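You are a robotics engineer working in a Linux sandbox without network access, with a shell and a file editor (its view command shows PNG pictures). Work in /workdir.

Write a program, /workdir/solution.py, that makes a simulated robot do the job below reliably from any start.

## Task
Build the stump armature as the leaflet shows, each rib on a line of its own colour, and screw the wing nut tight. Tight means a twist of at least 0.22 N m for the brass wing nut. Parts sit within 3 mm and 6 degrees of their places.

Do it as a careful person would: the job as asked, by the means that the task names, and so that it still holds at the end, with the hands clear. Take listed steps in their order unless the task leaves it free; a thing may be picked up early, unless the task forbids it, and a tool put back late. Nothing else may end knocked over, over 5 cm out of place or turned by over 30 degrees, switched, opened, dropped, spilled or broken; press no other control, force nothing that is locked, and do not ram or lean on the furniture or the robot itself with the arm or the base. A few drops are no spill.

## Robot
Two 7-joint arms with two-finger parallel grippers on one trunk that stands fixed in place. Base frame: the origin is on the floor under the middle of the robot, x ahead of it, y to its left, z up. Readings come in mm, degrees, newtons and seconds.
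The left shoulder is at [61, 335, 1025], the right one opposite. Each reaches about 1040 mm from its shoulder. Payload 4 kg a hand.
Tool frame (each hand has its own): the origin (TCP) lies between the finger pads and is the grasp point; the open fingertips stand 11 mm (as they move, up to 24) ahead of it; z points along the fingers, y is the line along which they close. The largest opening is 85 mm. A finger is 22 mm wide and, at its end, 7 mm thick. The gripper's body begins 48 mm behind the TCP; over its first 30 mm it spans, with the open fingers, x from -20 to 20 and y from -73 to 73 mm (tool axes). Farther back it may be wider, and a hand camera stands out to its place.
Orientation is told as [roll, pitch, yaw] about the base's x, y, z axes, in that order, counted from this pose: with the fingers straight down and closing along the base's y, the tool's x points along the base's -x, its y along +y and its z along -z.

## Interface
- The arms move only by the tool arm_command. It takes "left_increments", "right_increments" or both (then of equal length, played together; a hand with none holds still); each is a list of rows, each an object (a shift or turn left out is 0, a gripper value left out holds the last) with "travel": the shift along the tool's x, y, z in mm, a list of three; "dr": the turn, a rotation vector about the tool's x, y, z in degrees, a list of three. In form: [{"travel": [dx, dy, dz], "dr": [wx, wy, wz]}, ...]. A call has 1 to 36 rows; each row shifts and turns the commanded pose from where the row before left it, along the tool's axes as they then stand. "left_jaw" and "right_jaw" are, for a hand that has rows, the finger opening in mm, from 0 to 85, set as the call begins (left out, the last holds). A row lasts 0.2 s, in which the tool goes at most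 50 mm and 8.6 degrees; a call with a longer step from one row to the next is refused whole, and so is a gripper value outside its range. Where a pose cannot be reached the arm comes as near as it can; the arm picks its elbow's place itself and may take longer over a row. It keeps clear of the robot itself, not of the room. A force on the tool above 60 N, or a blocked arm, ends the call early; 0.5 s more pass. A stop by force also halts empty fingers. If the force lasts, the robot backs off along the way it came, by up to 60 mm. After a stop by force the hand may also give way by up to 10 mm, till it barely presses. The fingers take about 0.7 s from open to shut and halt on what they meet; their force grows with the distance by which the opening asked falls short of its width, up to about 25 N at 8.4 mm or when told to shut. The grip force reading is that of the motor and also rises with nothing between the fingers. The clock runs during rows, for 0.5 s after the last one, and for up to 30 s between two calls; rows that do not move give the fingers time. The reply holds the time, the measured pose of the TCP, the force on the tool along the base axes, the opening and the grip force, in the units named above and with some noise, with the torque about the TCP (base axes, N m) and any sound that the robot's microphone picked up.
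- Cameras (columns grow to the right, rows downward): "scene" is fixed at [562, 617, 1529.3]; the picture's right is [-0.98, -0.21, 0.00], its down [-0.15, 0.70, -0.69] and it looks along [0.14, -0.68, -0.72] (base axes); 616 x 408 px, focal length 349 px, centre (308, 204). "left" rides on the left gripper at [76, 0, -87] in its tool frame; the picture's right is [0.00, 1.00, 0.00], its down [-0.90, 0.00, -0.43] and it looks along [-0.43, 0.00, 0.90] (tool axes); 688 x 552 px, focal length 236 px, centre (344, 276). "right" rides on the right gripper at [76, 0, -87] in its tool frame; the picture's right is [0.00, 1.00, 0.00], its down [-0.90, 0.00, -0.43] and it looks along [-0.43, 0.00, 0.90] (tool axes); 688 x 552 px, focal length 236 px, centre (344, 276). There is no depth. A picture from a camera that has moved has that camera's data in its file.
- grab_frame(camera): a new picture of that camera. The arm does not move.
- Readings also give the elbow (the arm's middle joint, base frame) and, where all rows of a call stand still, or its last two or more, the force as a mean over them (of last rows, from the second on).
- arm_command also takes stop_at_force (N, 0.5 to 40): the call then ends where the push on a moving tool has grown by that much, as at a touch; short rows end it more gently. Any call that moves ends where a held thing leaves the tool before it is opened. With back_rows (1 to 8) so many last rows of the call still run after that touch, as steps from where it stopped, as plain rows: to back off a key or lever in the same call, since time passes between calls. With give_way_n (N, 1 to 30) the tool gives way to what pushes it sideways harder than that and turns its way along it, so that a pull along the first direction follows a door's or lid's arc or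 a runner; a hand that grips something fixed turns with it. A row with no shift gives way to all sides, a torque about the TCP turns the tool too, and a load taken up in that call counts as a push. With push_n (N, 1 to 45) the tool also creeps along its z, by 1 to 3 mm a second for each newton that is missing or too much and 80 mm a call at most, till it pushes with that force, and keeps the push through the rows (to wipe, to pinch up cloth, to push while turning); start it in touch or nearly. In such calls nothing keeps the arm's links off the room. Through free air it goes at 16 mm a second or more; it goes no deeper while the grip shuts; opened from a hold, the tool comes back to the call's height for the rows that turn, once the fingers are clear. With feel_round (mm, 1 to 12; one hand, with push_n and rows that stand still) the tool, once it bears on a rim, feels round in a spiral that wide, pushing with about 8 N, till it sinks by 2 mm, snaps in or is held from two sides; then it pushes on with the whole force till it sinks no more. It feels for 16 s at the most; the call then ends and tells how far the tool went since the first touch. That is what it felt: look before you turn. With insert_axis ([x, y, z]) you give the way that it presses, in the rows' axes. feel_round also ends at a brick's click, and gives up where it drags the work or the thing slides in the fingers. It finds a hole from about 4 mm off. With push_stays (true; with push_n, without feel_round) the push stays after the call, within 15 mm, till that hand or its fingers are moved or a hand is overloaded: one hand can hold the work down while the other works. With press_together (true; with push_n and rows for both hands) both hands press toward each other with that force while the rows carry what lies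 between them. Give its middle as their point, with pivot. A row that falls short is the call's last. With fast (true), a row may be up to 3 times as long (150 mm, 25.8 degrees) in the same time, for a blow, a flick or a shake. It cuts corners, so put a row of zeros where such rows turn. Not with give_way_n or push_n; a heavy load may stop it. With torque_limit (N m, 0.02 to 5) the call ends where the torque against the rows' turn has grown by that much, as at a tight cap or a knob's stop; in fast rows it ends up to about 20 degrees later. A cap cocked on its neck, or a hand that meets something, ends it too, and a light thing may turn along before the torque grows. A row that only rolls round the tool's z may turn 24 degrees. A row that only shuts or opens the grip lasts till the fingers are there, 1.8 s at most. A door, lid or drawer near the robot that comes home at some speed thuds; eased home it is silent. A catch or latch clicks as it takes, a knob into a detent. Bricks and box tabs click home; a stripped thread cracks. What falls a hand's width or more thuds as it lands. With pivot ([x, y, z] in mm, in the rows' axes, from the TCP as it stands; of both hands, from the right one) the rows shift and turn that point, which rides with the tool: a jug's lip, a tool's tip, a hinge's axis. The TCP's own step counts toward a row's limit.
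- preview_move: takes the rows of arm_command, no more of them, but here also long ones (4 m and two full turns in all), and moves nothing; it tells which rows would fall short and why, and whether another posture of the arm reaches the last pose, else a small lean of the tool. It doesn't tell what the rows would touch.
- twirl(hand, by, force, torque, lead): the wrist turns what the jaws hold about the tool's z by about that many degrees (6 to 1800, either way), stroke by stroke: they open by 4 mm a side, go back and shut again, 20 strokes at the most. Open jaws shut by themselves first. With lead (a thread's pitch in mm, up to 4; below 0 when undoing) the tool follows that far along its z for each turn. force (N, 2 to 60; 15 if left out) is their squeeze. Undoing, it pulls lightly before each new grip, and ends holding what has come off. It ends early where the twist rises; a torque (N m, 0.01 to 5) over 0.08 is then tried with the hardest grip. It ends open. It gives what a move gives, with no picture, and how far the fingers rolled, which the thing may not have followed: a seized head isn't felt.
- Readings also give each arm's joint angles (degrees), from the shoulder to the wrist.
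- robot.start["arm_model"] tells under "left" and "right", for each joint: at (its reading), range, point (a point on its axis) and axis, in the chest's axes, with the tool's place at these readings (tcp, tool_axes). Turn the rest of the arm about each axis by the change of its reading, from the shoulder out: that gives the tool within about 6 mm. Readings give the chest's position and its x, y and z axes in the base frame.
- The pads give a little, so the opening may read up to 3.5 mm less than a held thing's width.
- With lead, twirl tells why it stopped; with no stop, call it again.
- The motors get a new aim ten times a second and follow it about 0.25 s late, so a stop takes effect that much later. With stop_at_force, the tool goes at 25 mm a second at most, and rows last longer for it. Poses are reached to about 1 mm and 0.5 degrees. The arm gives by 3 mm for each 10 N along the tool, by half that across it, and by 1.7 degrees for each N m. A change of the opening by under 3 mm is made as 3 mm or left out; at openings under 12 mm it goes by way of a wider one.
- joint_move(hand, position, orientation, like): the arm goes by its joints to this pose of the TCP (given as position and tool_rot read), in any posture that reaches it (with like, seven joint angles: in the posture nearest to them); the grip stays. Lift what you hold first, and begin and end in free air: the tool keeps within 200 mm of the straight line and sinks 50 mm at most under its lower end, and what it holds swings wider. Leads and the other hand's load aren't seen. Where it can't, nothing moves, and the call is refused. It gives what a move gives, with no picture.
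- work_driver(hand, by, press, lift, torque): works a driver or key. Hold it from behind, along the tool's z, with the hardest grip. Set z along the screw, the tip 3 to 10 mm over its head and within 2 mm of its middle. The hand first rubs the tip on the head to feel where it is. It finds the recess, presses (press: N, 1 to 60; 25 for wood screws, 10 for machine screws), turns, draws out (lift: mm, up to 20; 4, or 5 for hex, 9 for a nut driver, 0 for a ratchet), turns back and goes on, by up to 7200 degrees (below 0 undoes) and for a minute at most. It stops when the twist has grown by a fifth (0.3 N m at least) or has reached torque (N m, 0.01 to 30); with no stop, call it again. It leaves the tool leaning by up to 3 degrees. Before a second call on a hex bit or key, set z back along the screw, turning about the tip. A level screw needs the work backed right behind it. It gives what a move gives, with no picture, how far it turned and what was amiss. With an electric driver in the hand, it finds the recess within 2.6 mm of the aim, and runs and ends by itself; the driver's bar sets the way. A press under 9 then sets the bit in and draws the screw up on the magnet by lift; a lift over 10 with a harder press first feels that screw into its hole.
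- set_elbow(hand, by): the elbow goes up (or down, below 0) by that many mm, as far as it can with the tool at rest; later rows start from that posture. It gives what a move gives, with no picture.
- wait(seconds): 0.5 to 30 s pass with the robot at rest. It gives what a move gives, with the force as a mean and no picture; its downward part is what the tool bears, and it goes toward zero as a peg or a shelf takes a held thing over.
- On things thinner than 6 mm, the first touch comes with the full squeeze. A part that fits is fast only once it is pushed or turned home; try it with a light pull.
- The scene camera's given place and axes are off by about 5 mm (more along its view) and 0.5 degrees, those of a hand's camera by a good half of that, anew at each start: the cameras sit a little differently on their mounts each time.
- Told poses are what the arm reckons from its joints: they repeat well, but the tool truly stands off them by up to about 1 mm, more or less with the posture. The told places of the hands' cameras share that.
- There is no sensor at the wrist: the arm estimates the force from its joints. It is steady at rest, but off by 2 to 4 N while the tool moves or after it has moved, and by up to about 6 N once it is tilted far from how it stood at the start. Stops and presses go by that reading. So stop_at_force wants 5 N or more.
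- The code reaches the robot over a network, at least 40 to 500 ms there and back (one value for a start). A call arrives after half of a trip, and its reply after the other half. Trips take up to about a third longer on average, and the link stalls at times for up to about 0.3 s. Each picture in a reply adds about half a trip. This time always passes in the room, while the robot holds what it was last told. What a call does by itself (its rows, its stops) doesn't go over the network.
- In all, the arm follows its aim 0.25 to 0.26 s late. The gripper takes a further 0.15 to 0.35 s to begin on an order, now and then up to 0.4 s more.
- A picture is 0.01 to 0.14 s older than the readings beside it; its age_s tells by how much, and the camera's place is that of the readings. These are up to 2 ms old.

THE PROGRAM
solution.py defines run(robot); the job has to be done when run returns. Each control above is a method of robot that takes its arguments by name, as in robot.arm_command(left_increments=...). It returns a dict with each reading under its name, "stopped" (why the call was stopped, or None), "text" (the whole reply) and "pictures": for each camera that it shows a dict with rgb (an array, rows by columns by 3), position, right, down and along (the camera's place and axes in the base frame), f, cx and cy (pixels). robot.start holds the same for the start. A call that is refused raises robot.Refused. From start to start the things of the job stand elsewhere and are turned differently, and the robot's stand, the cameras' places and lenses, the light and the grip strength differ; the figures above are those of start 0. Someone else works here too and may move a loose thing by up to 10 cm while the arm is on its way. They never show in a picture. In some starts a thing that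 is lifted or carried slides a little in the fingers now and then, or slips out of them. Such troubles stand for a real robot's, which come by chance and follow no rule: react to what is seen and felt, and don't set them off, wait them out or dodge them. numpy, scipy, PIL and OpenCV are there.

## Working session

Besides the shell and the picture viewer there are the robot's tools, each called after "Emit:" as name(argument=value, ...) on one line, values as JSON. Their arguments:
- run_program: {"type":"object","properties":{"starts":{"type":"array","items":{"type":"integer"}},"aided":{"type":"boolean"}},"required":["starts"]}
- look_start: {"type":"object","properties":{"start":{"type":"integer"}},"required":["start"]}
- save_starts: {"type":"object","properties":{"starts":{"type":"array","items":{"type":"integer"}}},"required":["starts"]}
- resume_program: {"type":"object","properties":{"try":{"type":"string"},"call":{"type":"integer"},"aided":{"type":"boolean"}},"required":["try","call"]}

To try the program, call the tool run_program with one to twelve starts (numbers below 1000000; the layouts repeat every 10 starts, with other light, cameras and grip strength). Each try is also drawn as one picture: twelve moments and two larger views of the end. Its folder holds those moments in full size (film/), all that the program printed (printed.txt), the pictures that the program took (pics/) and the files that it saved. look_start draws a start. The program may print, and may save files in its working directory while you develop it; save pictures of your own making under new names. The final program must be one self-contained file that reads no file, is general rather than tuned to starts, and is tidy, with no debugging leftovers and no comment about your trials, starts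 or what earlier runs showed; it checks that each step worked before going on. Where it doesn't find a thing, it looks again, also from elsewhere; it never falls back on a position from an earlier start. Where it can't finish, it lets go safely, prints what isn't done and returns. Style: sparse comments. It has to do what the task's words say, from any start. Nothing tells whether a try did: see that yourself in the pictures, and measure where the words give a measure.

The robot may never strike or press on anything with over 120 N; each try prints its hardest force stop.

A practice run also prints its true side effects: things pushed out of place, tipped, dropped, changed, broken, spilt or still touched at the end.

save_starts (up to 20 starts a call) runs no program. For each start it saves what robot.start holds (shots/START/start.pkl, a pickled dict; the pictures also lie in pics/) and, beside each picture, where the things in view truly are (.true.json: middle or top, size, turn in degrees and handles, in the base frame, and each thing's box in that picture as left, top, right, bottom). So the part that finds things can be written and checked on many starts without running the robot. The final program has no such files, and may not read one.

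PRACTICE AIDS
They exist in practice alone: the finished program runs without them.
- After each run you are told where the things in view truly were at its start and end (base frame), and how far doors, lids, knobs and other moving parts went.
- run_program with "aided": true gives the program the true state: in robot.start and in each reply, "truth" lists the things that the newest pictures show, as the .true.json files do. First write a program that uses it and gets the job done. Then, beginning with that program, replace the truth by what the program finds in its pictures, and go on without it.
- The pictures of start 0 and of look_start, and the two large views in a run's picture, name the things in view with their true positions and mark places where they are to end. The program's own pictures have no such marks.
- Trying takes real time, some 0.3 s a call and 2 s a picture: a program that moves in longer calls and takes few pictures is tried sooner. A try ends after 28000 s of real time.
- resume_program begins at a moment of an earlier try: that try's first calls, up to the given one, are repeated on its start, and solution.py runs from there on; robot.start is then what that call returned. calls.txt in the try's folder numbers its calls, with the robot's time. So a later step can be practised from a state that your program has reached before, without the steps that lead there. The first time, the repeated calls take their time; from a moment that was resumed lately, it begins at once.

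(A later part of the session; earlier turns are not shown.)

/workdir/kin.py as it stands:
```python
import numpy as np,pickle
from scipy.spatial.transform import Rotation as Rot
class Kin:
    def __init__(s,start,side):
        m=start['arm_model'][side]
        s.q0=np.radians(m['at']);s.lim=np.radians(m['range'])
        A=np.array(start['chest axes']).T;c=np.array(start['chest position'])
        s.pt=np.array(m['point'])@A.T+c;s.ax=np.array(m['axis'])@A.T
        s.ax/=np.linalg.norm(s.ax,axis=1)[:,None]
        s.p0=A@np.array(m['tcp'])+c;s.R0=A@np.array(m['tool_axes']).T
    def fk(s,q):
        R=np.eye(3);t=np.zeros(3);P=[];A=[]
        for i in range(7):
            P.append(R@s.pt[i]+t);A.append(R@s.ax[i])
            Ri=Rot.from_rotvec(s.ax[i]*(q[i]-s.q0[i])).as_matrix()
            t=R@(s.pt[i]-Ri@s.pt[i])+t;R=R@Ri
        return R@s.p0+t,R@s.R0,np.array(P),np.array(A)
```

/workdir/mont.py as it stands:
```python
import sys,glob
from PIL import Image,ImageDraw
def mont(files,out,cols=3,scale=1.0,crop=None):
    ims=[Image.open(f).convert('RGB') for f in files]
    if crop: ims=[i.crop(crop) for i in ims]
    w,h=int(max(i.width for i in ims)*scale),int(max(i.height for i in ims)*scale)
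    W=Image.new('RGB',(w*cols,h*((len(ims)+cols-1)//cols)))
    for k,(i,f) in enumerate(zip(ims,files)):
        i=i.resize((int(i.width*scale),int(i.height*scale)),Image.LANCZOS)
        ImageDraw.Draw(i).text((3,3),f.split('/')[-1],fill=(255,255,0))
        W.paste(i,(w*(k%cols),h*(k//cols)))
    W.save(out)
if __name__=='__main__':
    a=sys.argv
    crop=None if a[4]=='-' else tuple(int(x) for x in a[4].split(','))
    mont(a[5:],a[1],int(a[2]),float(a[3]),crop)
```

```bash
cd /workdir; grep -E "^(right go|right_torque|right_finger|right_tool)" runs/004_start7/printed.txt | cut -c1-150 | head -50; ls runs/004_start7/pics/*.png | tail -n +4; python3 mont.py v/a.png 4 0.6 - $(ls runs/004_start7/pics/*.png | tail -n +4)
```

```text
right go [661.0, -98.0, 980.0] -> [657.0, -102.4, 979.7] [-0.2, -0.1, 0.0] F [-0.5  0.5 -1.7] w 40.1 None [40.7, 70.6, 107.2, 41.8, -88.9, 115.6, -175
right go [661.0, -98.0, 903.0] -> [661.3, -97.8, 904.4] [0.2, 0.0, 0.0] F [0.3 0.4 0. ] w 40.1 None [44.2, 73.0, 94.8, 50.3, -79.8, 104.4, -171.9]
right go [661.3, -97.8, 904.4] -> [661.1, -97.6, 904.0] [0.2, 0.0, 0.0] F [-0.1  0.6 -1.2] w 12.0 None [44.3, 73.0, 94.8, 50.4, -79.9, 104.4, -171.9]
right_tool_rot: [0.2, 0.0, 0.0]
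right_torque: [0.11, 0.21, -0.03]
right_finger_force: 28.7
right go [661.1, -97.6, 904.0] -> [660.9, -97.4, 904.0] [0.2, 0.1, 11.9] F [-1.3  0.1 -1. ] w 13.1 None [44.2, 72.5, 93.5, 50.3, -78.7, 103.8, -160.1]
right_tool_rot: [0.2, 0.1, 11.9]
right_torque: [0.12, 0.0, -0.19]
right_finger_force: 28.9
right go [660.9, -97.4, 904.0] -> [660.9, -97.5, 904.0] [0.1, -0.1, 0.5] F [ 0.3  0.3 -1. ] w 12.0 None [44.4, 73.0, 94.9, 50.5, -79.8, 104.3, -171.3]
right go [660.9, -97.5, 904.0] -> [660.9, -97.5, 904.0] [0.0, -0.1, 0.5] F [ 0.   0.4 -1. ] w 29.6 None [44.4, 73.0, 94.9, 50.5, -79.7, 104.3, -171.3]
right go [661.0, -98.0, 980.0] -> [659.7, -97.2, 962.9] [-0.5, 0.0, 0.4] F [ 0.1 -0.3 -2.5] w 29.6 None [41.7, 70.1, 100.8, 42.6, -83.3, 111.7, -175.4
right go [716.0, -302.0, 980.0] -> [715.8, -301.3, 979.6] [0.4, -11.8, -3.7] F [ 0.   1.1 -0.1] w 29.6 None [31.2, 65.2, 95.9, 59.1, -76.9, 96.9, -152
right go [736.0, -302.0, 900.0] -> [737.0, -303.2, 898.7] [0.0, -12.3, -4.3] F [ 0.   0.2 -1.2] w 29.6 None [31.3, 72.1, 93.1, 62.3, -81.2, 90.0, -152
right go [736.0, -302.0, 858.0] -> [735.3, -301.3, 858.5] [-0.4, -12.1, -4.2] F [-0.9 -0.8 -0.7] w 29.6 None [32.4, 75.5, 92.1, 65.4, -83.2, 87.2, -15
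right go [735.3, -301.3, 858.5] -> [735.4, -301.7, 858.9] [-0.3, -12.1, -4.2] F [-0.5 -0.2 -0.6] w 8.7 None [32.4, 75.4, 92.1, 65.5, -83.2, 87.2, -150
right go [736.0, -302.0, 890.0] -> [736.1, -301.9, 889.9] [0.2, -12.0, -4.0] F [-0.7  0.4 -1.8] w 8.7 None [31.4, 72.5, 92.2, 63.1, -81.2, 89.3, -151.
right go [706.0, -302.0, 1000.0] -> [706.1, -302.4, 1001.0] [0.1, -12.0, -4.0] F [ 0.3 -0.1 -2.7] w 8.7 None [32.0, 63.5, 97.4, 59.4, -75.7, 98.5, -15
right go [520.0, -200.0, 1050.0] -> [519.9, -200.4, 1049.8] [-0.4, -11.9, 0.3] F [ 1.1 -0.1 -2.2] w 8.7 None [64.9, 57.1, 114.7, 90.4, -61.9, 100.7, -
right go [706.0, -302.0, 1000.0] -> [705.7, -302.3, 998.3] [0.5, -12.0, -4.1] F [ 0.7 -0.4 -2.9] w 8.7 None [32.0, 63.4, 96.8, 59.9, -75.7, 98.1, -152
right go [736.0, -302.0, 890.0] -> [736.3, -302.2, 890.9] [-0.1, -12.0, -4.0] F [-0.9  0.3 -3.2] w 8.7 None [31.4, 72.3, 92.0, 62.8, -80.7, 89.1, -151
right go [736.0, -302.0, 858.0] -> [735.5, -302.3, 858.8] [-0.2, -12.1, -4.0] F [ 0.1 -1.1 -0.1] w 8.7 None [32.2, 75.0, 91.3, 65.4, -82.7, 86.8, -150
right go [735.5, -302.3, 858.8] -> [735.9, -302.3, 857.9] [-0.2, -12.1, -4.0] F [ 1.1  0.  -1.6] w 27.9 None [32.3, 75.1, 91.3, 65.5, -82.8, 86.7, -15
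right go [716.0, -302.0, 980.0] -> [715.9, -301.6, 979.6] [-0.1, -11.8, -4.1] F [ 0.   0.  -0.1] w 27.9 None [31.5, 65.2, 96.0, 59.1, -76.5, 96.7, -15
right go [706.0, -439.4, 980.0] -> [705.5, -440.0, 980.5] [0.1, -11.9, -4.0] F [ 1.1  1.4 -1.8] w 27.9 None [18.3, 64.2, 94.2, 59.6, -77.1, 97.0, -140
right go [726.0, -439.4, 900.0] -> [726.8, -439.4, 899.8] [-0.1, -12.1, -4.1] F [-0.2  0.8 -0.4] w 27.9 None [18.6, 71.0, 91.1, 62.5, -81.4, 90.4, -13
right go [726.0, -439.4, 858.0] -> [725.6, -438.7, 857.5] [-0.1, -12.0, -4.1] F [ 1.9  0.4 -1.1] w 27.9 None [19.5, 74.2, 89.6, 66.0, -83.5, 87.2, -13
right go [725.6, -438.7, 857.5] -> [725.8, -438.8, 857.7] [-0.1, -12.1, -4.0] F [ 2.1  0.1 -1. ] w 8.7 None [19.5, 74.2, 89.6, 66.0, -83.5, 87.1, -137
right go [726.0, -439.4, 890.0] -> [725.6, -439.6, 890.4] [0.0, -12.1, -4.0] F [ 1.4  0.1 -2. ] w 8.7 None [18.8, 71.3, 90.0, 63.6, -81.1, 89.2, -138.
right go [696.0, -439.4, 1000.0] -> [696.1, -439.9, 1000.5] [0.1, -11.8, -4.1] F [-0.7  0.1 -2. ] w 8.7 None [18.6, 62.4, 95.0, 59.6, -75.8, 98.7, -14
right go [520.0, -200.0, 1050.0] -> [518.9, -200.7, 1049.6] [0.0, -12.0, -0.1] F [ 0.3  0.2 -2.7] w 8.7 None [65.7, 55.5, 113.0, 90.8, -60.6, 98.8, -1
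right go [696.0, -439.4, 1000.0] -> [698.3, -438.1, 999.5] [0.3, -12.3, -3.8] F [-0.3  0.6 -2.2] w 8.7 None [18.7, 60.9, 91.6, 59.9, -73.3, 96.2, -140
right go [726.0, -439.4, 890.0] -> [725.6, -439.4, 890.1] [0.0, -11.9, -3.8] F [-0.5 -0.9 -2.8] w 8.7 None [18.6, 70.1, 87.6, 63.3, -79.0, 87.9, -138.
right go [726.0, -439.4, 858.0] -> [725.4, -439.6, 875.9] [0.0, -11.8, -4.3] F [-0.1 -0.7 -0.3] w 8.7 stopped in row 1 (right hand): the force on the 
right go [725.4, -439.6, 875.9] -> [725.4, -439.6, 875.9] [0.0, -11.8, -4.3] F [ 0.1 -0.8 -1. ] w 27.9 None [18.8, 70.8, 86.5, 64.4, -79.0, 86.3, -138
right go [706.0, -439.4, 980.0] -> [705.4, -439.6, 980.4] [-0.2, -12.1, -3.7] F [ 0.8  0.1 -2.6] w 27.9 None [18.6, 62.5, 90.6, 60.1, -73.7, 94.4, -14
right go [565.0, -383.0, 950.0] -> [565.2, -382.0, 950.2] [-0.1, -0.6, -0.2] F [ 0.9  0.8 -1.7] w 31.9 None [34.1, 61.1, 95.8, 84.4, -62.0, 97.4, -126
right go [565.0, -383.0, 810.0] -> [563.5, -383.0, 809.4] [0.3, 0.6, -0.1] F [ 1.   0.  -0.4] w 31.9 None [33.4, 72.5, 87.2, 93.3, -72.3, 86.9, -121.3
right go [565.0, -383.0, 782.0] -> [565.8, -383.0, 781.8] [0.0, 0.1, 0.0] F [-1.   0.6 -0.4] w 31.9 None [33.4, 74.6, 84.9, 94.4, -74.8, 84.0, -120.6]
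right go [565.8, -383.0, 781.8] -> [565.3, -383.1, 782.0] [0.0, 0.1, 0.5] F [-0.6 -0.3 -0.2] w 18.4 None [33.4, 74.5, 84.9, 94.4, -74.7, 83.9, -120.0]
right go [565.0, -383.0, 1000.0] -> [565.0, -382.7, 1000.2] [-0.1, 0.0, -0.1] F [ 0.1  1.4 -1.3] w 18.4 None [33.1, 56.2, 95.6, 78.0, -57.4, 101.1, -1
right go [525.0, -230.0, 1130.0] -> [524.8, -229.3, 1129.9] [-0.3, 0.0, -0.1] F [-0.9 -0.2 -3.7] w 18.4 None [50.7, 42.1, 92.9, 64.2, -45.5, 110.6, -1
right go [525.0, -230.0, 1070.0] -> [525.5, -230.1, 1069.6] [0.3, -0.3, -0.1] F [ 0.3  2.2 -1. ] w 18.4 None [53.7, 45.3, 93.1, 75.3, -47.1, 102.3, -1
right go [565.0, -383.0, 1000.0] -> [565.0, -383.0, 1000.2] [0.3, 0.3, -0.1] F [ 0.1 -0.6 -2.1] w 18.4 None [32.2, 49.6, 84.6, 77.5, -49.5, 94.4, -135
right go [565.0, -383.0, 792.0] -> [564.5, -384.9, 791.8] [-0.2, -0.2, -0.1] F [ 0.   0.1 -2.4] w 18.4 None [31.5, 65.0, 73.8, 94.6, -65.4, 73.1, -124
right go [565.0, -383.0, 777.0] -> [565.8, -382.9, 782.0] [-0.1, -0.2, 0.0] F [ 0.  -1.  -1.7] w 18.4 stopped in row 1 (right hand): the force on the 
right go [565.8, -382.9, 782.0] -> [565.9, -383.0, 782.0] [-0.1, -0.2, 0.5] F [ 0.2 -0.6 -1.9] w 32.5 None [31.3, 65.7, 72.7, 94.6, -66.1, 72.1, -123.
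right go [565.0, -383.0, 950.0] -> [564.5, -383.0, 950.4] [0.0, 0.1, -0.1] F [-0.6  1.2 -2.2] w 32.5 None [33.1, 52.9, 83.1, 83.6, -52.3, 88.4, -132.5
right go [563.0, -339.0, 950.0] -> [564.0, -339.0, 949.1] [-0.2, 0.1, -5.2] F [-0.4  0.  -1.9] w 32.5 None [38.7, 53.5, 84.5, 84.4, -53.0, 88.9, -141.
runs/004_start7/pics/016_right.png
runs/004_start7/pics/021_right.png
runs/004_start7/pics/026_left.png
runs/004_start7/pics/027_right.png
runs/004_start7/pics/037_right.png
runs/004_start7/pics/041_right.png
runs/004_start7/pics/046_left.png
runs/004_start7/pics/047_right.png
runs/004_start7/pics/058_right.png
runs/004_start7/pics/062_right.png
runs/004_start7/pics/066_left.png
runs/004_start7/pics/068_left.png
runs/004_start7/pics/078_right.png
runs/004_start7/pics/082_right.png
runs/004_start7/pics/086_left.png
runs/004_start7/pics/089_left.png
```

View /workdir/v/a.png

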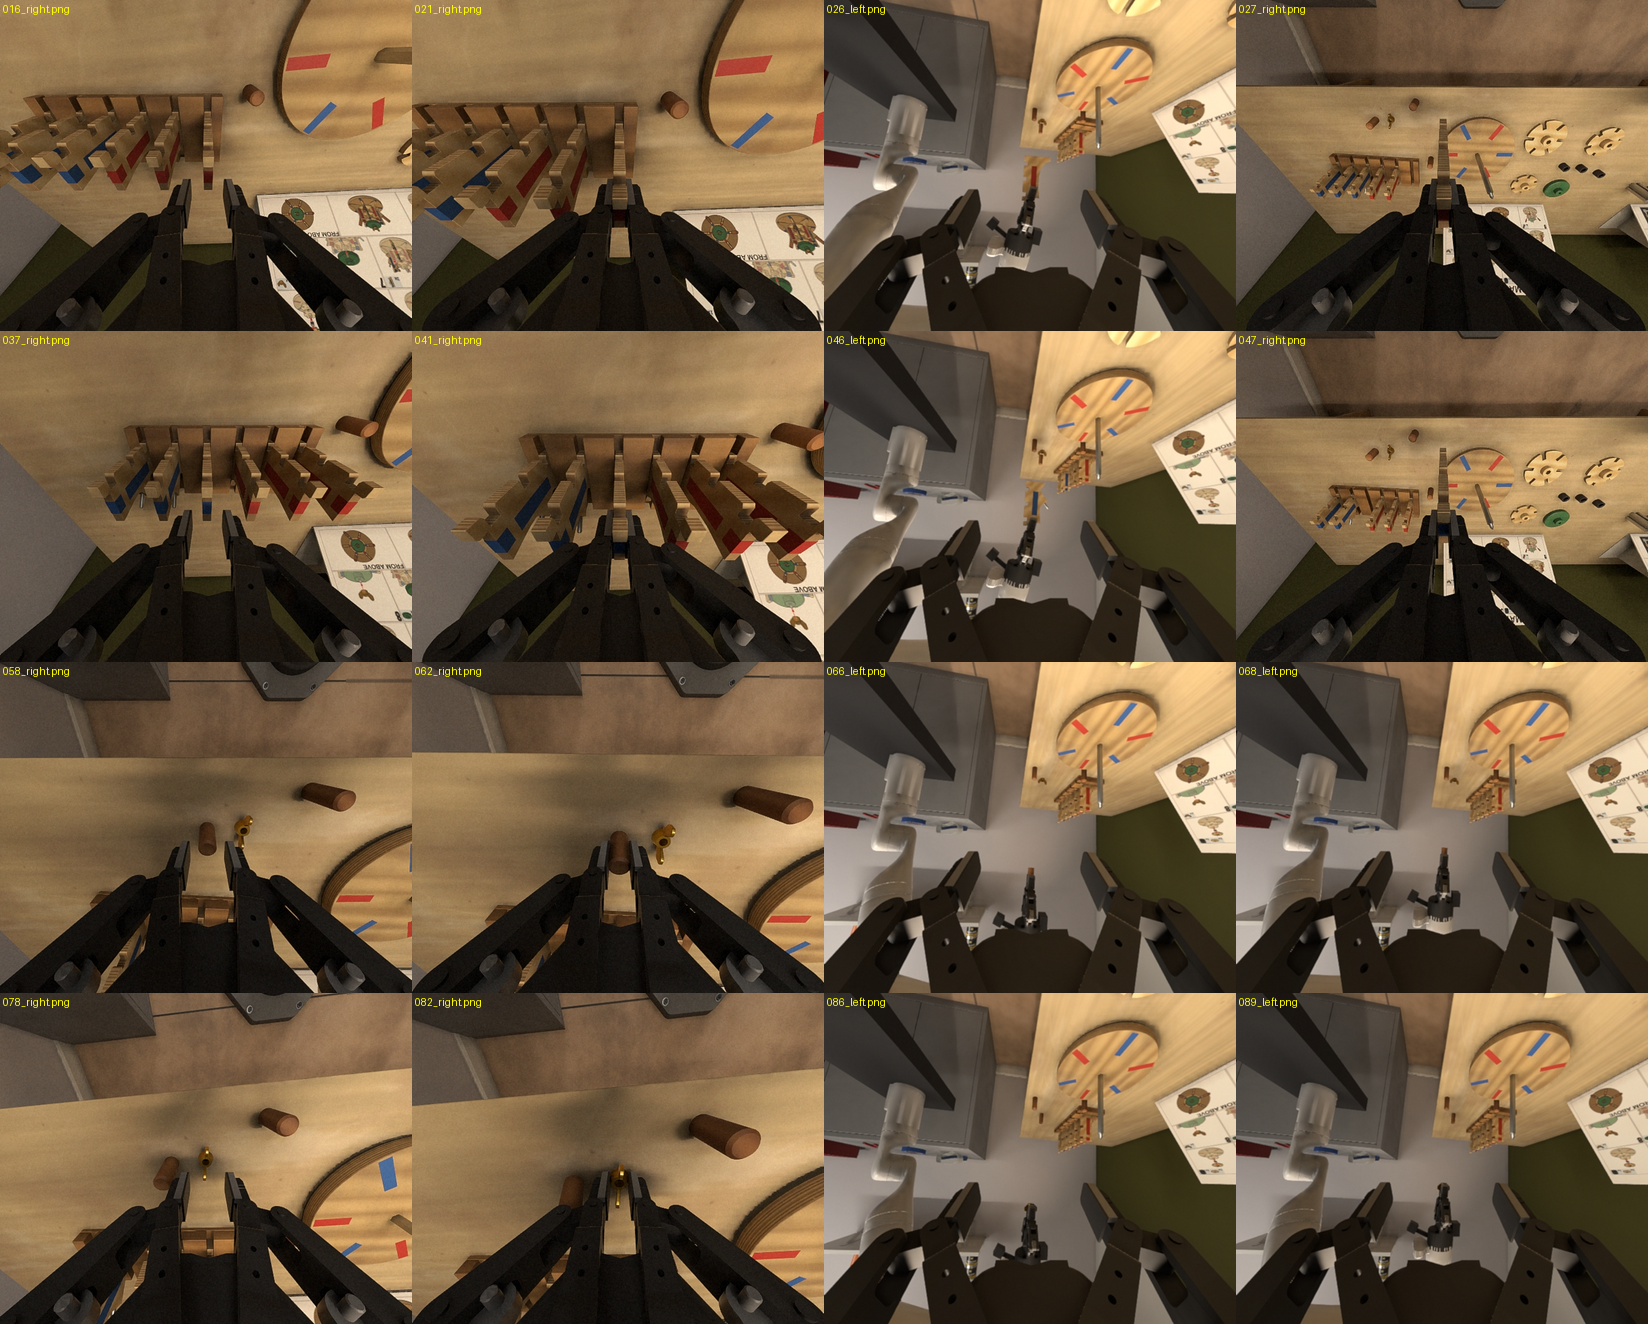

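```bash
cd /workdir; grep -E "^(left go)" runs/004_start7/printed.txt | cut -c1-250; python3 mont.py v/a.png 2 4 280,220,420,480 runs/004_start7/pics/026_left.png runs/004_start7/pics/046_left.png
```

```text
left go [480.0, 200.0, 1050.0] -> [479.6, 200.0, 1049.7] [-0.2, -0.2, 0.0] F [-0.3 -0.5  0.9] w 85.1 None [-6.1, 21.5, -33.8, 83.1, 11.9, 78.8, 152.0]
left go [480.0, 100.0, 1050.0] -> [479.8, 109.0, 1048.9] [-6.6, -54.7, -78.1] F [ 0.6  1.1 -0.7] w 85.1 None [-6.9, 105.4, -172.2, 105.7, 89.1, 117.5, 175.3]
left go [525.0, -133.8, 1030.0] -> [481.0, 97.1, 1048.5] [-6.5, -54.5, -78.2] F [-2.5  2.2 -2.1] w 85.1 None [-5.2, 105.3, -172.2, 105.5, 90.7, 117.7, 175.3]
left go [525.0, -158.6, 1084.1] -> [481.3, 89.9, 1049.1] [-6.4, -55.3, -78.3] F [-1.3  2.1 -1. ] w 85.1 None [-3.9, 105.7, -173.0, 105.8, 91.9, 117.7, 175.3]
```

View /workdir/v/a.png

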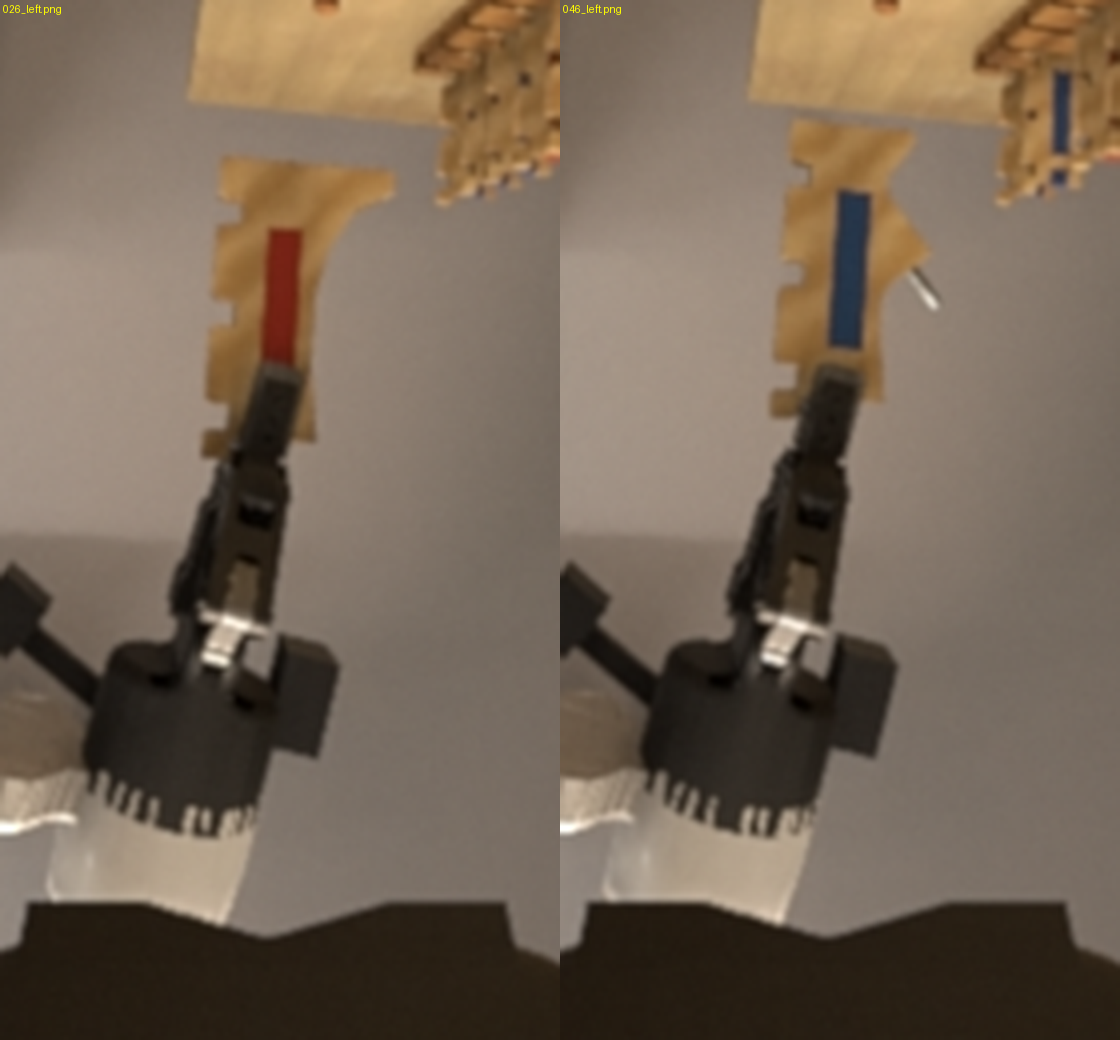

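```bash
cd /workdir; cat > lib1.py <<'E'
import numpy as np
from scipy.spatial.transform import Rotation as Rot
R0=np.diag([-1.,1,-1])
CAM=np.array([76.,0,-87])
def rot(axis,deg): return Rot.from_euler(axis,deg,degrees=True).as_matrix()
def rpy(r=0,p=0,y=0): return Rot.from_euler('xyz',[r,p,y],degrees=True).as_matrix()@R0
def to_rpy(R): return Rot.from_matrix(R@R0).as_euler('xyz',degrees=True)
def tool(az,t): return rot('z',az)@rot('y',-t)@np.diag([1.,-1,-1])
def wrap(a): return (a+180)%360-180
def postures(side,p,R):
    sg=1 if side=='left' else -1
    S=np.array([60,335*sg,1025.]);a,b=420.8,314.3
    W=p-309.5*R[:,2];d=np.linalg.norm(W-S)
    if d>a+b-2 or d<a-b+2: return []
    n=(W-S)/d;up=np.array([0,0,1.])-n*n[2];up/=np.linalg.norm(up);sd=np.cross(n,up)
    l=(a*a-b*b+d*d)/(2*d);h=np.sqrt(a*a-l*l)
    out=[]
    for psi in range(-70,71,5):
        E=S+n*l+h*(up*np.cos(np.radians(psi))+sd*np.sin(np.radians(psi)))
        u=(E-S)/a;f=(W-E)/b
        q1=np.degrees(np.arctan2(u[1],u[0]));q2=np.degrees(np.arccos(u[2]))
        A=rot('z',q1)@rot('y',q2);g=A.T@f
        q3=np.degrees(np.arctan2(g[1],g[0]));q4=np.degrees(np.arccos(g[2]))
        A=A@rot('z',q3)@rot('y',q4)
        M=A.T@R@np.diag([-1.,-1,1])
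        q5,q6,q7=Rot.from_matrix(M).as_euler('ZYZ',degrees=True)
        for w in ((q5,q6,q7),(wrap(q5+180),-q6,wrap(q7+180))):
            q=np.array([-sg*q1,q2,sg*q3,q4,sg*w[0],w[1],sg*w[2]])
            out.append((psi,q))
    return out
LIM=np.array([175,126,175,145,175,117,175.])
def posture(side,p,R):
    c=[(abs(psi)/30+np.sum(np.maximum(0,25-(LIM-abs(q)))**2)/100+abs(q[4])/90,q) for psi,q in postures(side,p,R)]
    return min(c,key=lambda x:x[0])[1] if c else None
class Arm:
    def __init__(s,robot,side):
        s.r=robot;s.side=side;s.take(robot.start)
    def take(s,rep):
        s.rep=rep
        s.p=np.array(rep[s.side+'_position'],float);s.R=rpy(*rep[s.side+'_tool_rot'])
        s.F=np.array(rep[s.side+'_wrist_force']);s.w=rep[s.side+'_gripper_width'];s.q=np.array(rep[s.side+'_joint angles'])
    def rows(s,p,R,step=40,turn=8,nmin=1):
        p0=s.p; Ra=s.R
        rv=Rot.from_matrix(Ra.T@R).as_rotvec(degrees=True)
        n=int(max(nmin,np.ceil(np.linalg.norm(p-p0)/step),np.ceil(np.linalg.norm(rv)/turn)))
        out=[];Rc=Ra
        for i in range(n):
            out.append({'travel':(Rc.T@(p-p0)/n).tolist(),'dr':(rv/n).tolist()})
            Rc=Rc@Rot.from_rotvec(rv/n,degrees=True).as_matrix()
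        return out
    def log(s,what,p,R):
        e=Rot.from_matrix(s.R@R.T).as_rotvec(degrees=True)
        print(s.side[0],what,np.round(p,1).tolist(),'err',(s.p-p).round(1).tolist(),e.round(1).tolist(),'F',s.F.tolist(),'w',s.w,s.q.round().astype(int).tolist(),(s.rep['stopped'] or '')[:70])
    def go(s,p,R=None,jaw=None,step=40,turn=8,nmin=1,rest=0,**kw):
        p=np.array(p,float);R=s.R if R is None else R
        rows=s.rows(p,R,step,turn,nmin=nmin)+[{'travel':[0,0,0]}]*rest
        for i in range(0,len(rows),36):
            a={s.side+'_increments':rows[i:i+36]}
            if jaw is not None:a[s.side+'_jaw']=jaw
            s.take(s.r.arm_command(**a,**kw))
            if s.rep['stopped']:break
        s.log('go',p,R)
        return s.rep
    def raw(s,d,n=1,**kw):
        s.take(s.r.arm_command(**{s.side+'_increments':[{'travel':(s.R.T@np.array(d,float)/n).tolist()}]*n},**kw))
    def jump(s,p,R):
        p=np.array(p,float);q=posture(s.side,p,R)
        print('like',q.round())
        s.take(s.r.joint_move(hand=s.side,position=p.tolist(),orientation=to_rpy(R).tolist(),like=q.tolist()))
        s.log('jump',p,R)
    def pic(s,c=None):
        return s.r.grab_frame(camera=c or s.side)
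E
python3 - <<'E'
import sys; sys.path.insert(0,'/workdir')
from kin import *
from lib1 import *
np.set_printoptions(precision=1,suppress=True)
d=pickle.load(open(f'/workdir/shots/7/start.pkl','rb'))
for side,p,R in [('left',[600,200,800],tool(-15,55)),('left',[690,-120,780],tool(-36,55)),('left',[690,-120,960],tool(-36,55)),('left',[578,253,770],tool(-9,55)),('right',[750,-400,860],tool(-5,12)),('right',[600,-150,880],tool(210,12)),('left',[520,-140,1000],tool(-80,85))]:
    K=Kin(d,side);q=posture(side,np.array(p,float),R);P,RR,*_=K.fk(np.radians(q));print(side,q,P,np.abs(RR-R).max())
E
cat lib1.py > solution.py; cat >> solution.py <<'E'
def run(robot):
    L=Arm(robot,'left');A=Arm(robot,'right')
    L.jump([600,200,1050],tool(-15,55));print(L.rep['text'])
    A.jump([600,-380,1020],tool(-5,12))
    R=tool(-15,55);p=np.array([700,150,900.])
    L.go(p,R)
    for i in range(3): L.raw([0,0,0],2);L.log('zero',p,R)
    for i in range(3): L.go(p,R)
    for d in ([.5,0,0],[.5,0,0],[0,.5,0],[0,.5,0],[0,0,.5],[0,0,.5],[-1,0,0],[0,-1,0],[0,0,-1],[5,0,0],[-5,0,0],[0,0,30],[0,0,-30]):
        L.raw(d);L.log('raw'+str(d),p,R)
    p=np.array([600,250,950.])
    L.go(p,R,rest=2)
    for i in range(2): L.go(p,R)
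    RL=tool(-80,85)
    L.go([520,100,1050],RL)
    L.go([500,-140,1000],RL)
    for (x,y) in [(726,-439.4),(736,-302)]:
        R=tool(-4,12)
        A.go([x-20,y,980],R,jaw=28)
        A.go([x,y,900],R);A.go([x,y,900],R);A.pic()
        A.go([x,y,858],R,stop_at_force=8)
        A.go(A.p,jaw=0,nmin=5);A.pic()
        A.go([x,y,890],R,step=10);A.pic()
        A.go([x-30,y,1000],R);A.pic()
        A.go([500,-300,1080],tool(0,12))
        A.go([500,-190,1080],tool(0,12))
        L.pic();A.pic()
        A.go([540,-190,1080],tool(0,12))
        L.pic()
        A.go([500,-300,1080],tool(0,12))
        A.go([x-30,y,1000],R)
        A.go([x,y,890],R)
        A.go([x,y,858],R,stop_at_force=8)
        A.go(A.p,jaw=28,nmin=5)
        A.go([x-20,y,980],R)
    L.go([520,100,1050],RL)
    for w in (85,60,40,25,12,0):
        A.go([570,-480,800],tool(0,0),jaw=w,nmin=4)
        A.go([570,-480,775],tool(0,0))
        A.go([570,-480,745],tool(0,0),stop_at_force=5,step=1)
        A.go([570,-480,800],tool(0,0))
E
```

```text
left [ 13.2  50.8   0.  133.4   1.7 -59.2   0.2] [600.  193.4 799.9] 0.0005555525785700399
left [ 35.8  60.8   0.   89.4   0.5 -25.2  -0.3] [ 689.3 -126.4  779.9] 0.00043166454225895823
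left [35.8 42.  -0.  87.6  2.5 -4.6 -2.3] [ 689.3 -126.4  959.9] 0.0004112537038926112
left [  9.   57.6  -0.  138.    0.  -70.6   0. ] [578.1 246.4 769.9] 0.0005701176129357111
right [-5.4 53.  -0.  58.5 -0.1 56.5  0.5] [ 750.1 -393.9  859.7] 0.0004209091252726782
right [  33.7   56.4   35.6   55.2  -24.8   87.  -155. ] [ 604.3 -143.8  873.5] 0.00034572582964381704
left [ 22.9  47.1  -0.  107.9  61.6 -72.1 -22. ] [ 519.2 -146.2  999.8] 0.0005240376635614608
```

Emit:
run_program(starts=[7], aided=true)

```text
start 7: the program ran to its end; ended at 177 s after 98 calls; force stops 0; side effects: none; picture: runs/005_start7/film.png
truly, at the start (base frame, mm): armature base middle [661.0, -98.0, 834.0], turned -90.0 degrees; large slotted disc middle [618.0, 97.0, 752.0], turned -92.0 degrees; spacer tube middle [717.0, 202.0, 750.0], turned -108.0 degrees; small slotted disc middle [628.0, 275.0, 752.0], turned -71.0 degrees; spacer tube middle [723.0, 263.0, 750.0], turned -87.0 degrees; small slotted disc middle [804.0, 101.0, 752.0], turned -63.0 degrees; spacer tube middle [745.0, 336.0, 750.0], turned -103.0 degrees; red root rib middle [748.0, -303.0, 811.0], turned -4.0 degrees; blue branch rib middle [735.0, -440.0, 811.0], turned -4.0 degrees; red root rib middle [744.0, -349.0, 811.0], turned -4.0 degrees; blue branch rib middle [732.0, -486.0, 811.0], turned -4.0 degrees; red root rib middle [741.0, -395.0, 811.0], turned -4.0 degrees; blue branch rib middle [728.0, -532.0, 811.0], turned -4.0 degrees; branch stub middle [520.0, -269.0, 762.0], turned -118.0 degrees; branch stub middle [692.0, -238.0, 762.0], turned -92.0 degrees; branch stub middle [565.0, -383.0, 762.0], turned -91.0 degrees
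truly, at the end (base frame, mm): armature base middle [661.0, -98.0, 834.0], turned -90.0 degrees; large slotted disc middle [618.0, 97.0, 752.0], turned -92.0 degrees; spacer tube middle [717.0, 202.0, 750.0], turned -108.0 degrees; small slotted disc middle [628.0, 275.0, 752.0], turned -71.0 degrees; spacer tube middle [723.0, 263.0, 750.0], turned -87.0 degrees; small slotted disc middle [804.0, 101.0, 752.0], turned -63.0 degrees; spacer tube middle [745.0, 336.0, 750.0], turned -103.0 degrees; red root rib middle [695.0, -299.0, 767.0], turned 175.0 degrees; blue branch rib middle [736.0, -440.0, 811.0], turned -4.0 degrees; red root rib middle [744.0, -349.0, 811.0], turned -4.0 degrees; blue branch rib middle [732.0, -486.0, 811.0], turned -4.0 degrees; red root rib middle [741.0, -395.0, 811.0], turned -4.0 degrees; blue branch rib middle [728.0, -532.0, 811.0], turned -4.0 degrees; branch stub middle [520.0, -269.0, 762.0], turned -118.0 degrees; branch stub middle [692.0, -238.0, 762.0], turned -92.0 degrees; branch stub middle [565.0, -383.0, 762.0], turned -91.0 degrees
0.2, 0.6, -0.6] w 60.0 [-17, 49, -1, 88, 1, 43, 16] stopped in row 21 (right hand): the force on the tool changed by as mu
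r go [570.0, -480.0, 800.0] err [-0.3, 0.7, -0.5] [-0.2, -0.2, 0.1] F [-0.1, -0.2, -2.2] w 60.0 [-17, 45, -1, 88, 1, 47, 16] 
r go [570.0, -480.0, 800.0] err [0.1, 0.5, 0.6] [-0.2, -0.3, 0.1] F [0.0, 0.0, -1.5] w 40.1 [-17, 45, -1, 87, 1, 47, 16] 
r go [570.0, -480.0, 775.0] err [0.0, -0.6, -0.2] [0.2, 0.3, -0.4] F [0.1, 0.1, -0.9] w 40.1 [-17, 48, -1, 87, 0, 45, 16] 
r go [570.0, -480.0, 745.0] err [-0.4, -0.7, 16.7] [0.1, 0.3, -0.4] F [0.3, 0.5, -0.2] w 40.1 [-17, 49, -1, 88, 0, 44, 16] stopped in row 15 (right hand): the force on the tool changed by as mu
r go [570.0, -480.0, 800.0] err [0.2, 0.1, -0.1] [-0.1, -0.1, 0.2] F [0.3, 0.3, -1.2] w 40.1 [-17, 45, -1, 87, 1, 48, 16] 
r go [570.0, -480.0, 800.0] err [-0.4, 0.1, -0.1] [-0.1, -0.1, 0.1] F [0.1, 0.0, -1.3] w 24.9 [-17, 45, -1, 87, 1, 47, 16] 
r go [570.0, -480.0, 775.0] err [1.0, 1.1, 0.4] [0.4, -0.1, 0.2] F [0.6, 1.6, -2.7] w 24.9 [-17, 48, -1, 88, 0, 45, 16] 
r go [570.0, -480.0, 745.0] err [0.9, 0.3, 18.2] [0.4, 0.0, 0.1] F [0.5, -0.4, -0.7] w 24.9 [-17, 49, -1, 88, 0, 44, 16] stopped in row 15 (right hand): the force on the tool changed by as mu
r go [570.0, -480.0, 800.0] err [-1.2, 0.3, -0.3] [-0.3, -0.2, -0.4] F [-0.9, -0.2, -0.8] w 24.9 [-17, 45, 0, 88, 1, 47, 16] 
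r go [570.0, -480.0, 800.0] err [0.5, -0.5, 0.1] [-0.0, 0.2, 0.2] F [-0.6, 0.3, -1.7] w 12.0 [-17, 46, -1, 86, 1, 48, 16] 
r go [570.0, -480.0, 775.0] err [0.4, 0.3, 0.6] [-0.0, 0.3, 0.1] F [-0.4, -0.1, -1.3] w 12.0 [-17, 48, -1, 87, 1, 45, 16] 
r go [570.0, -480.0, 745.0] err [-0.1, 0.2, 18.5] [-0.2, -0.1, 0.2] F [-0.2, -0.5, -1.7] w 12.0 [-17, 49, 0, 88, 1, 43, 16] stopped in row 16 (right hand): the force on the tool changed by as mu
r go [570.0, -480.0, 800.0] err [-0.1, 0.3, -0.5] [0.1, -0.2, -0.2] F [-0.3, -0.7, -2.0] w 12.0 [-17, 45, -1, 87, 0, 47, 16] 
r go [570.0, -480.0, 800.0] err [0.4, 0.0, -0.2] [0.1, -0.2, -0.2] F [-0.7, -0.5, -2.0] w 0.0 [-17, 45, -1, 87, 0, 48, 16] 
r go [570.0, -480.0, 775.0] err [0.4, -0.5, 0.9] [-0.1, 0.4, 0.4] F [1.2, 1.7, -1.1] w 0.0 [-17, 48, -1, 87, 1, 45, 16] 
r go [570.0, -480.0, 745.0] err [-0.4, 0.1, 18.4] [0.1, 0.4, 0.2] F [1.0, 0.9, -0.9] w 0.0 [-17, 49, -1, 88, 1, 44, 16] stopped in row 17 (right hand): the force on the tool changed by as mu
r go [570.0, -480.0, 800.0] err [0.1, -0.9, 0.0] [-0.3, -0.1, -0.3] F [1.0, -0.1, -3.7] w 0.0 [-17, 45, 0, 87, 1, 48, 16]
```

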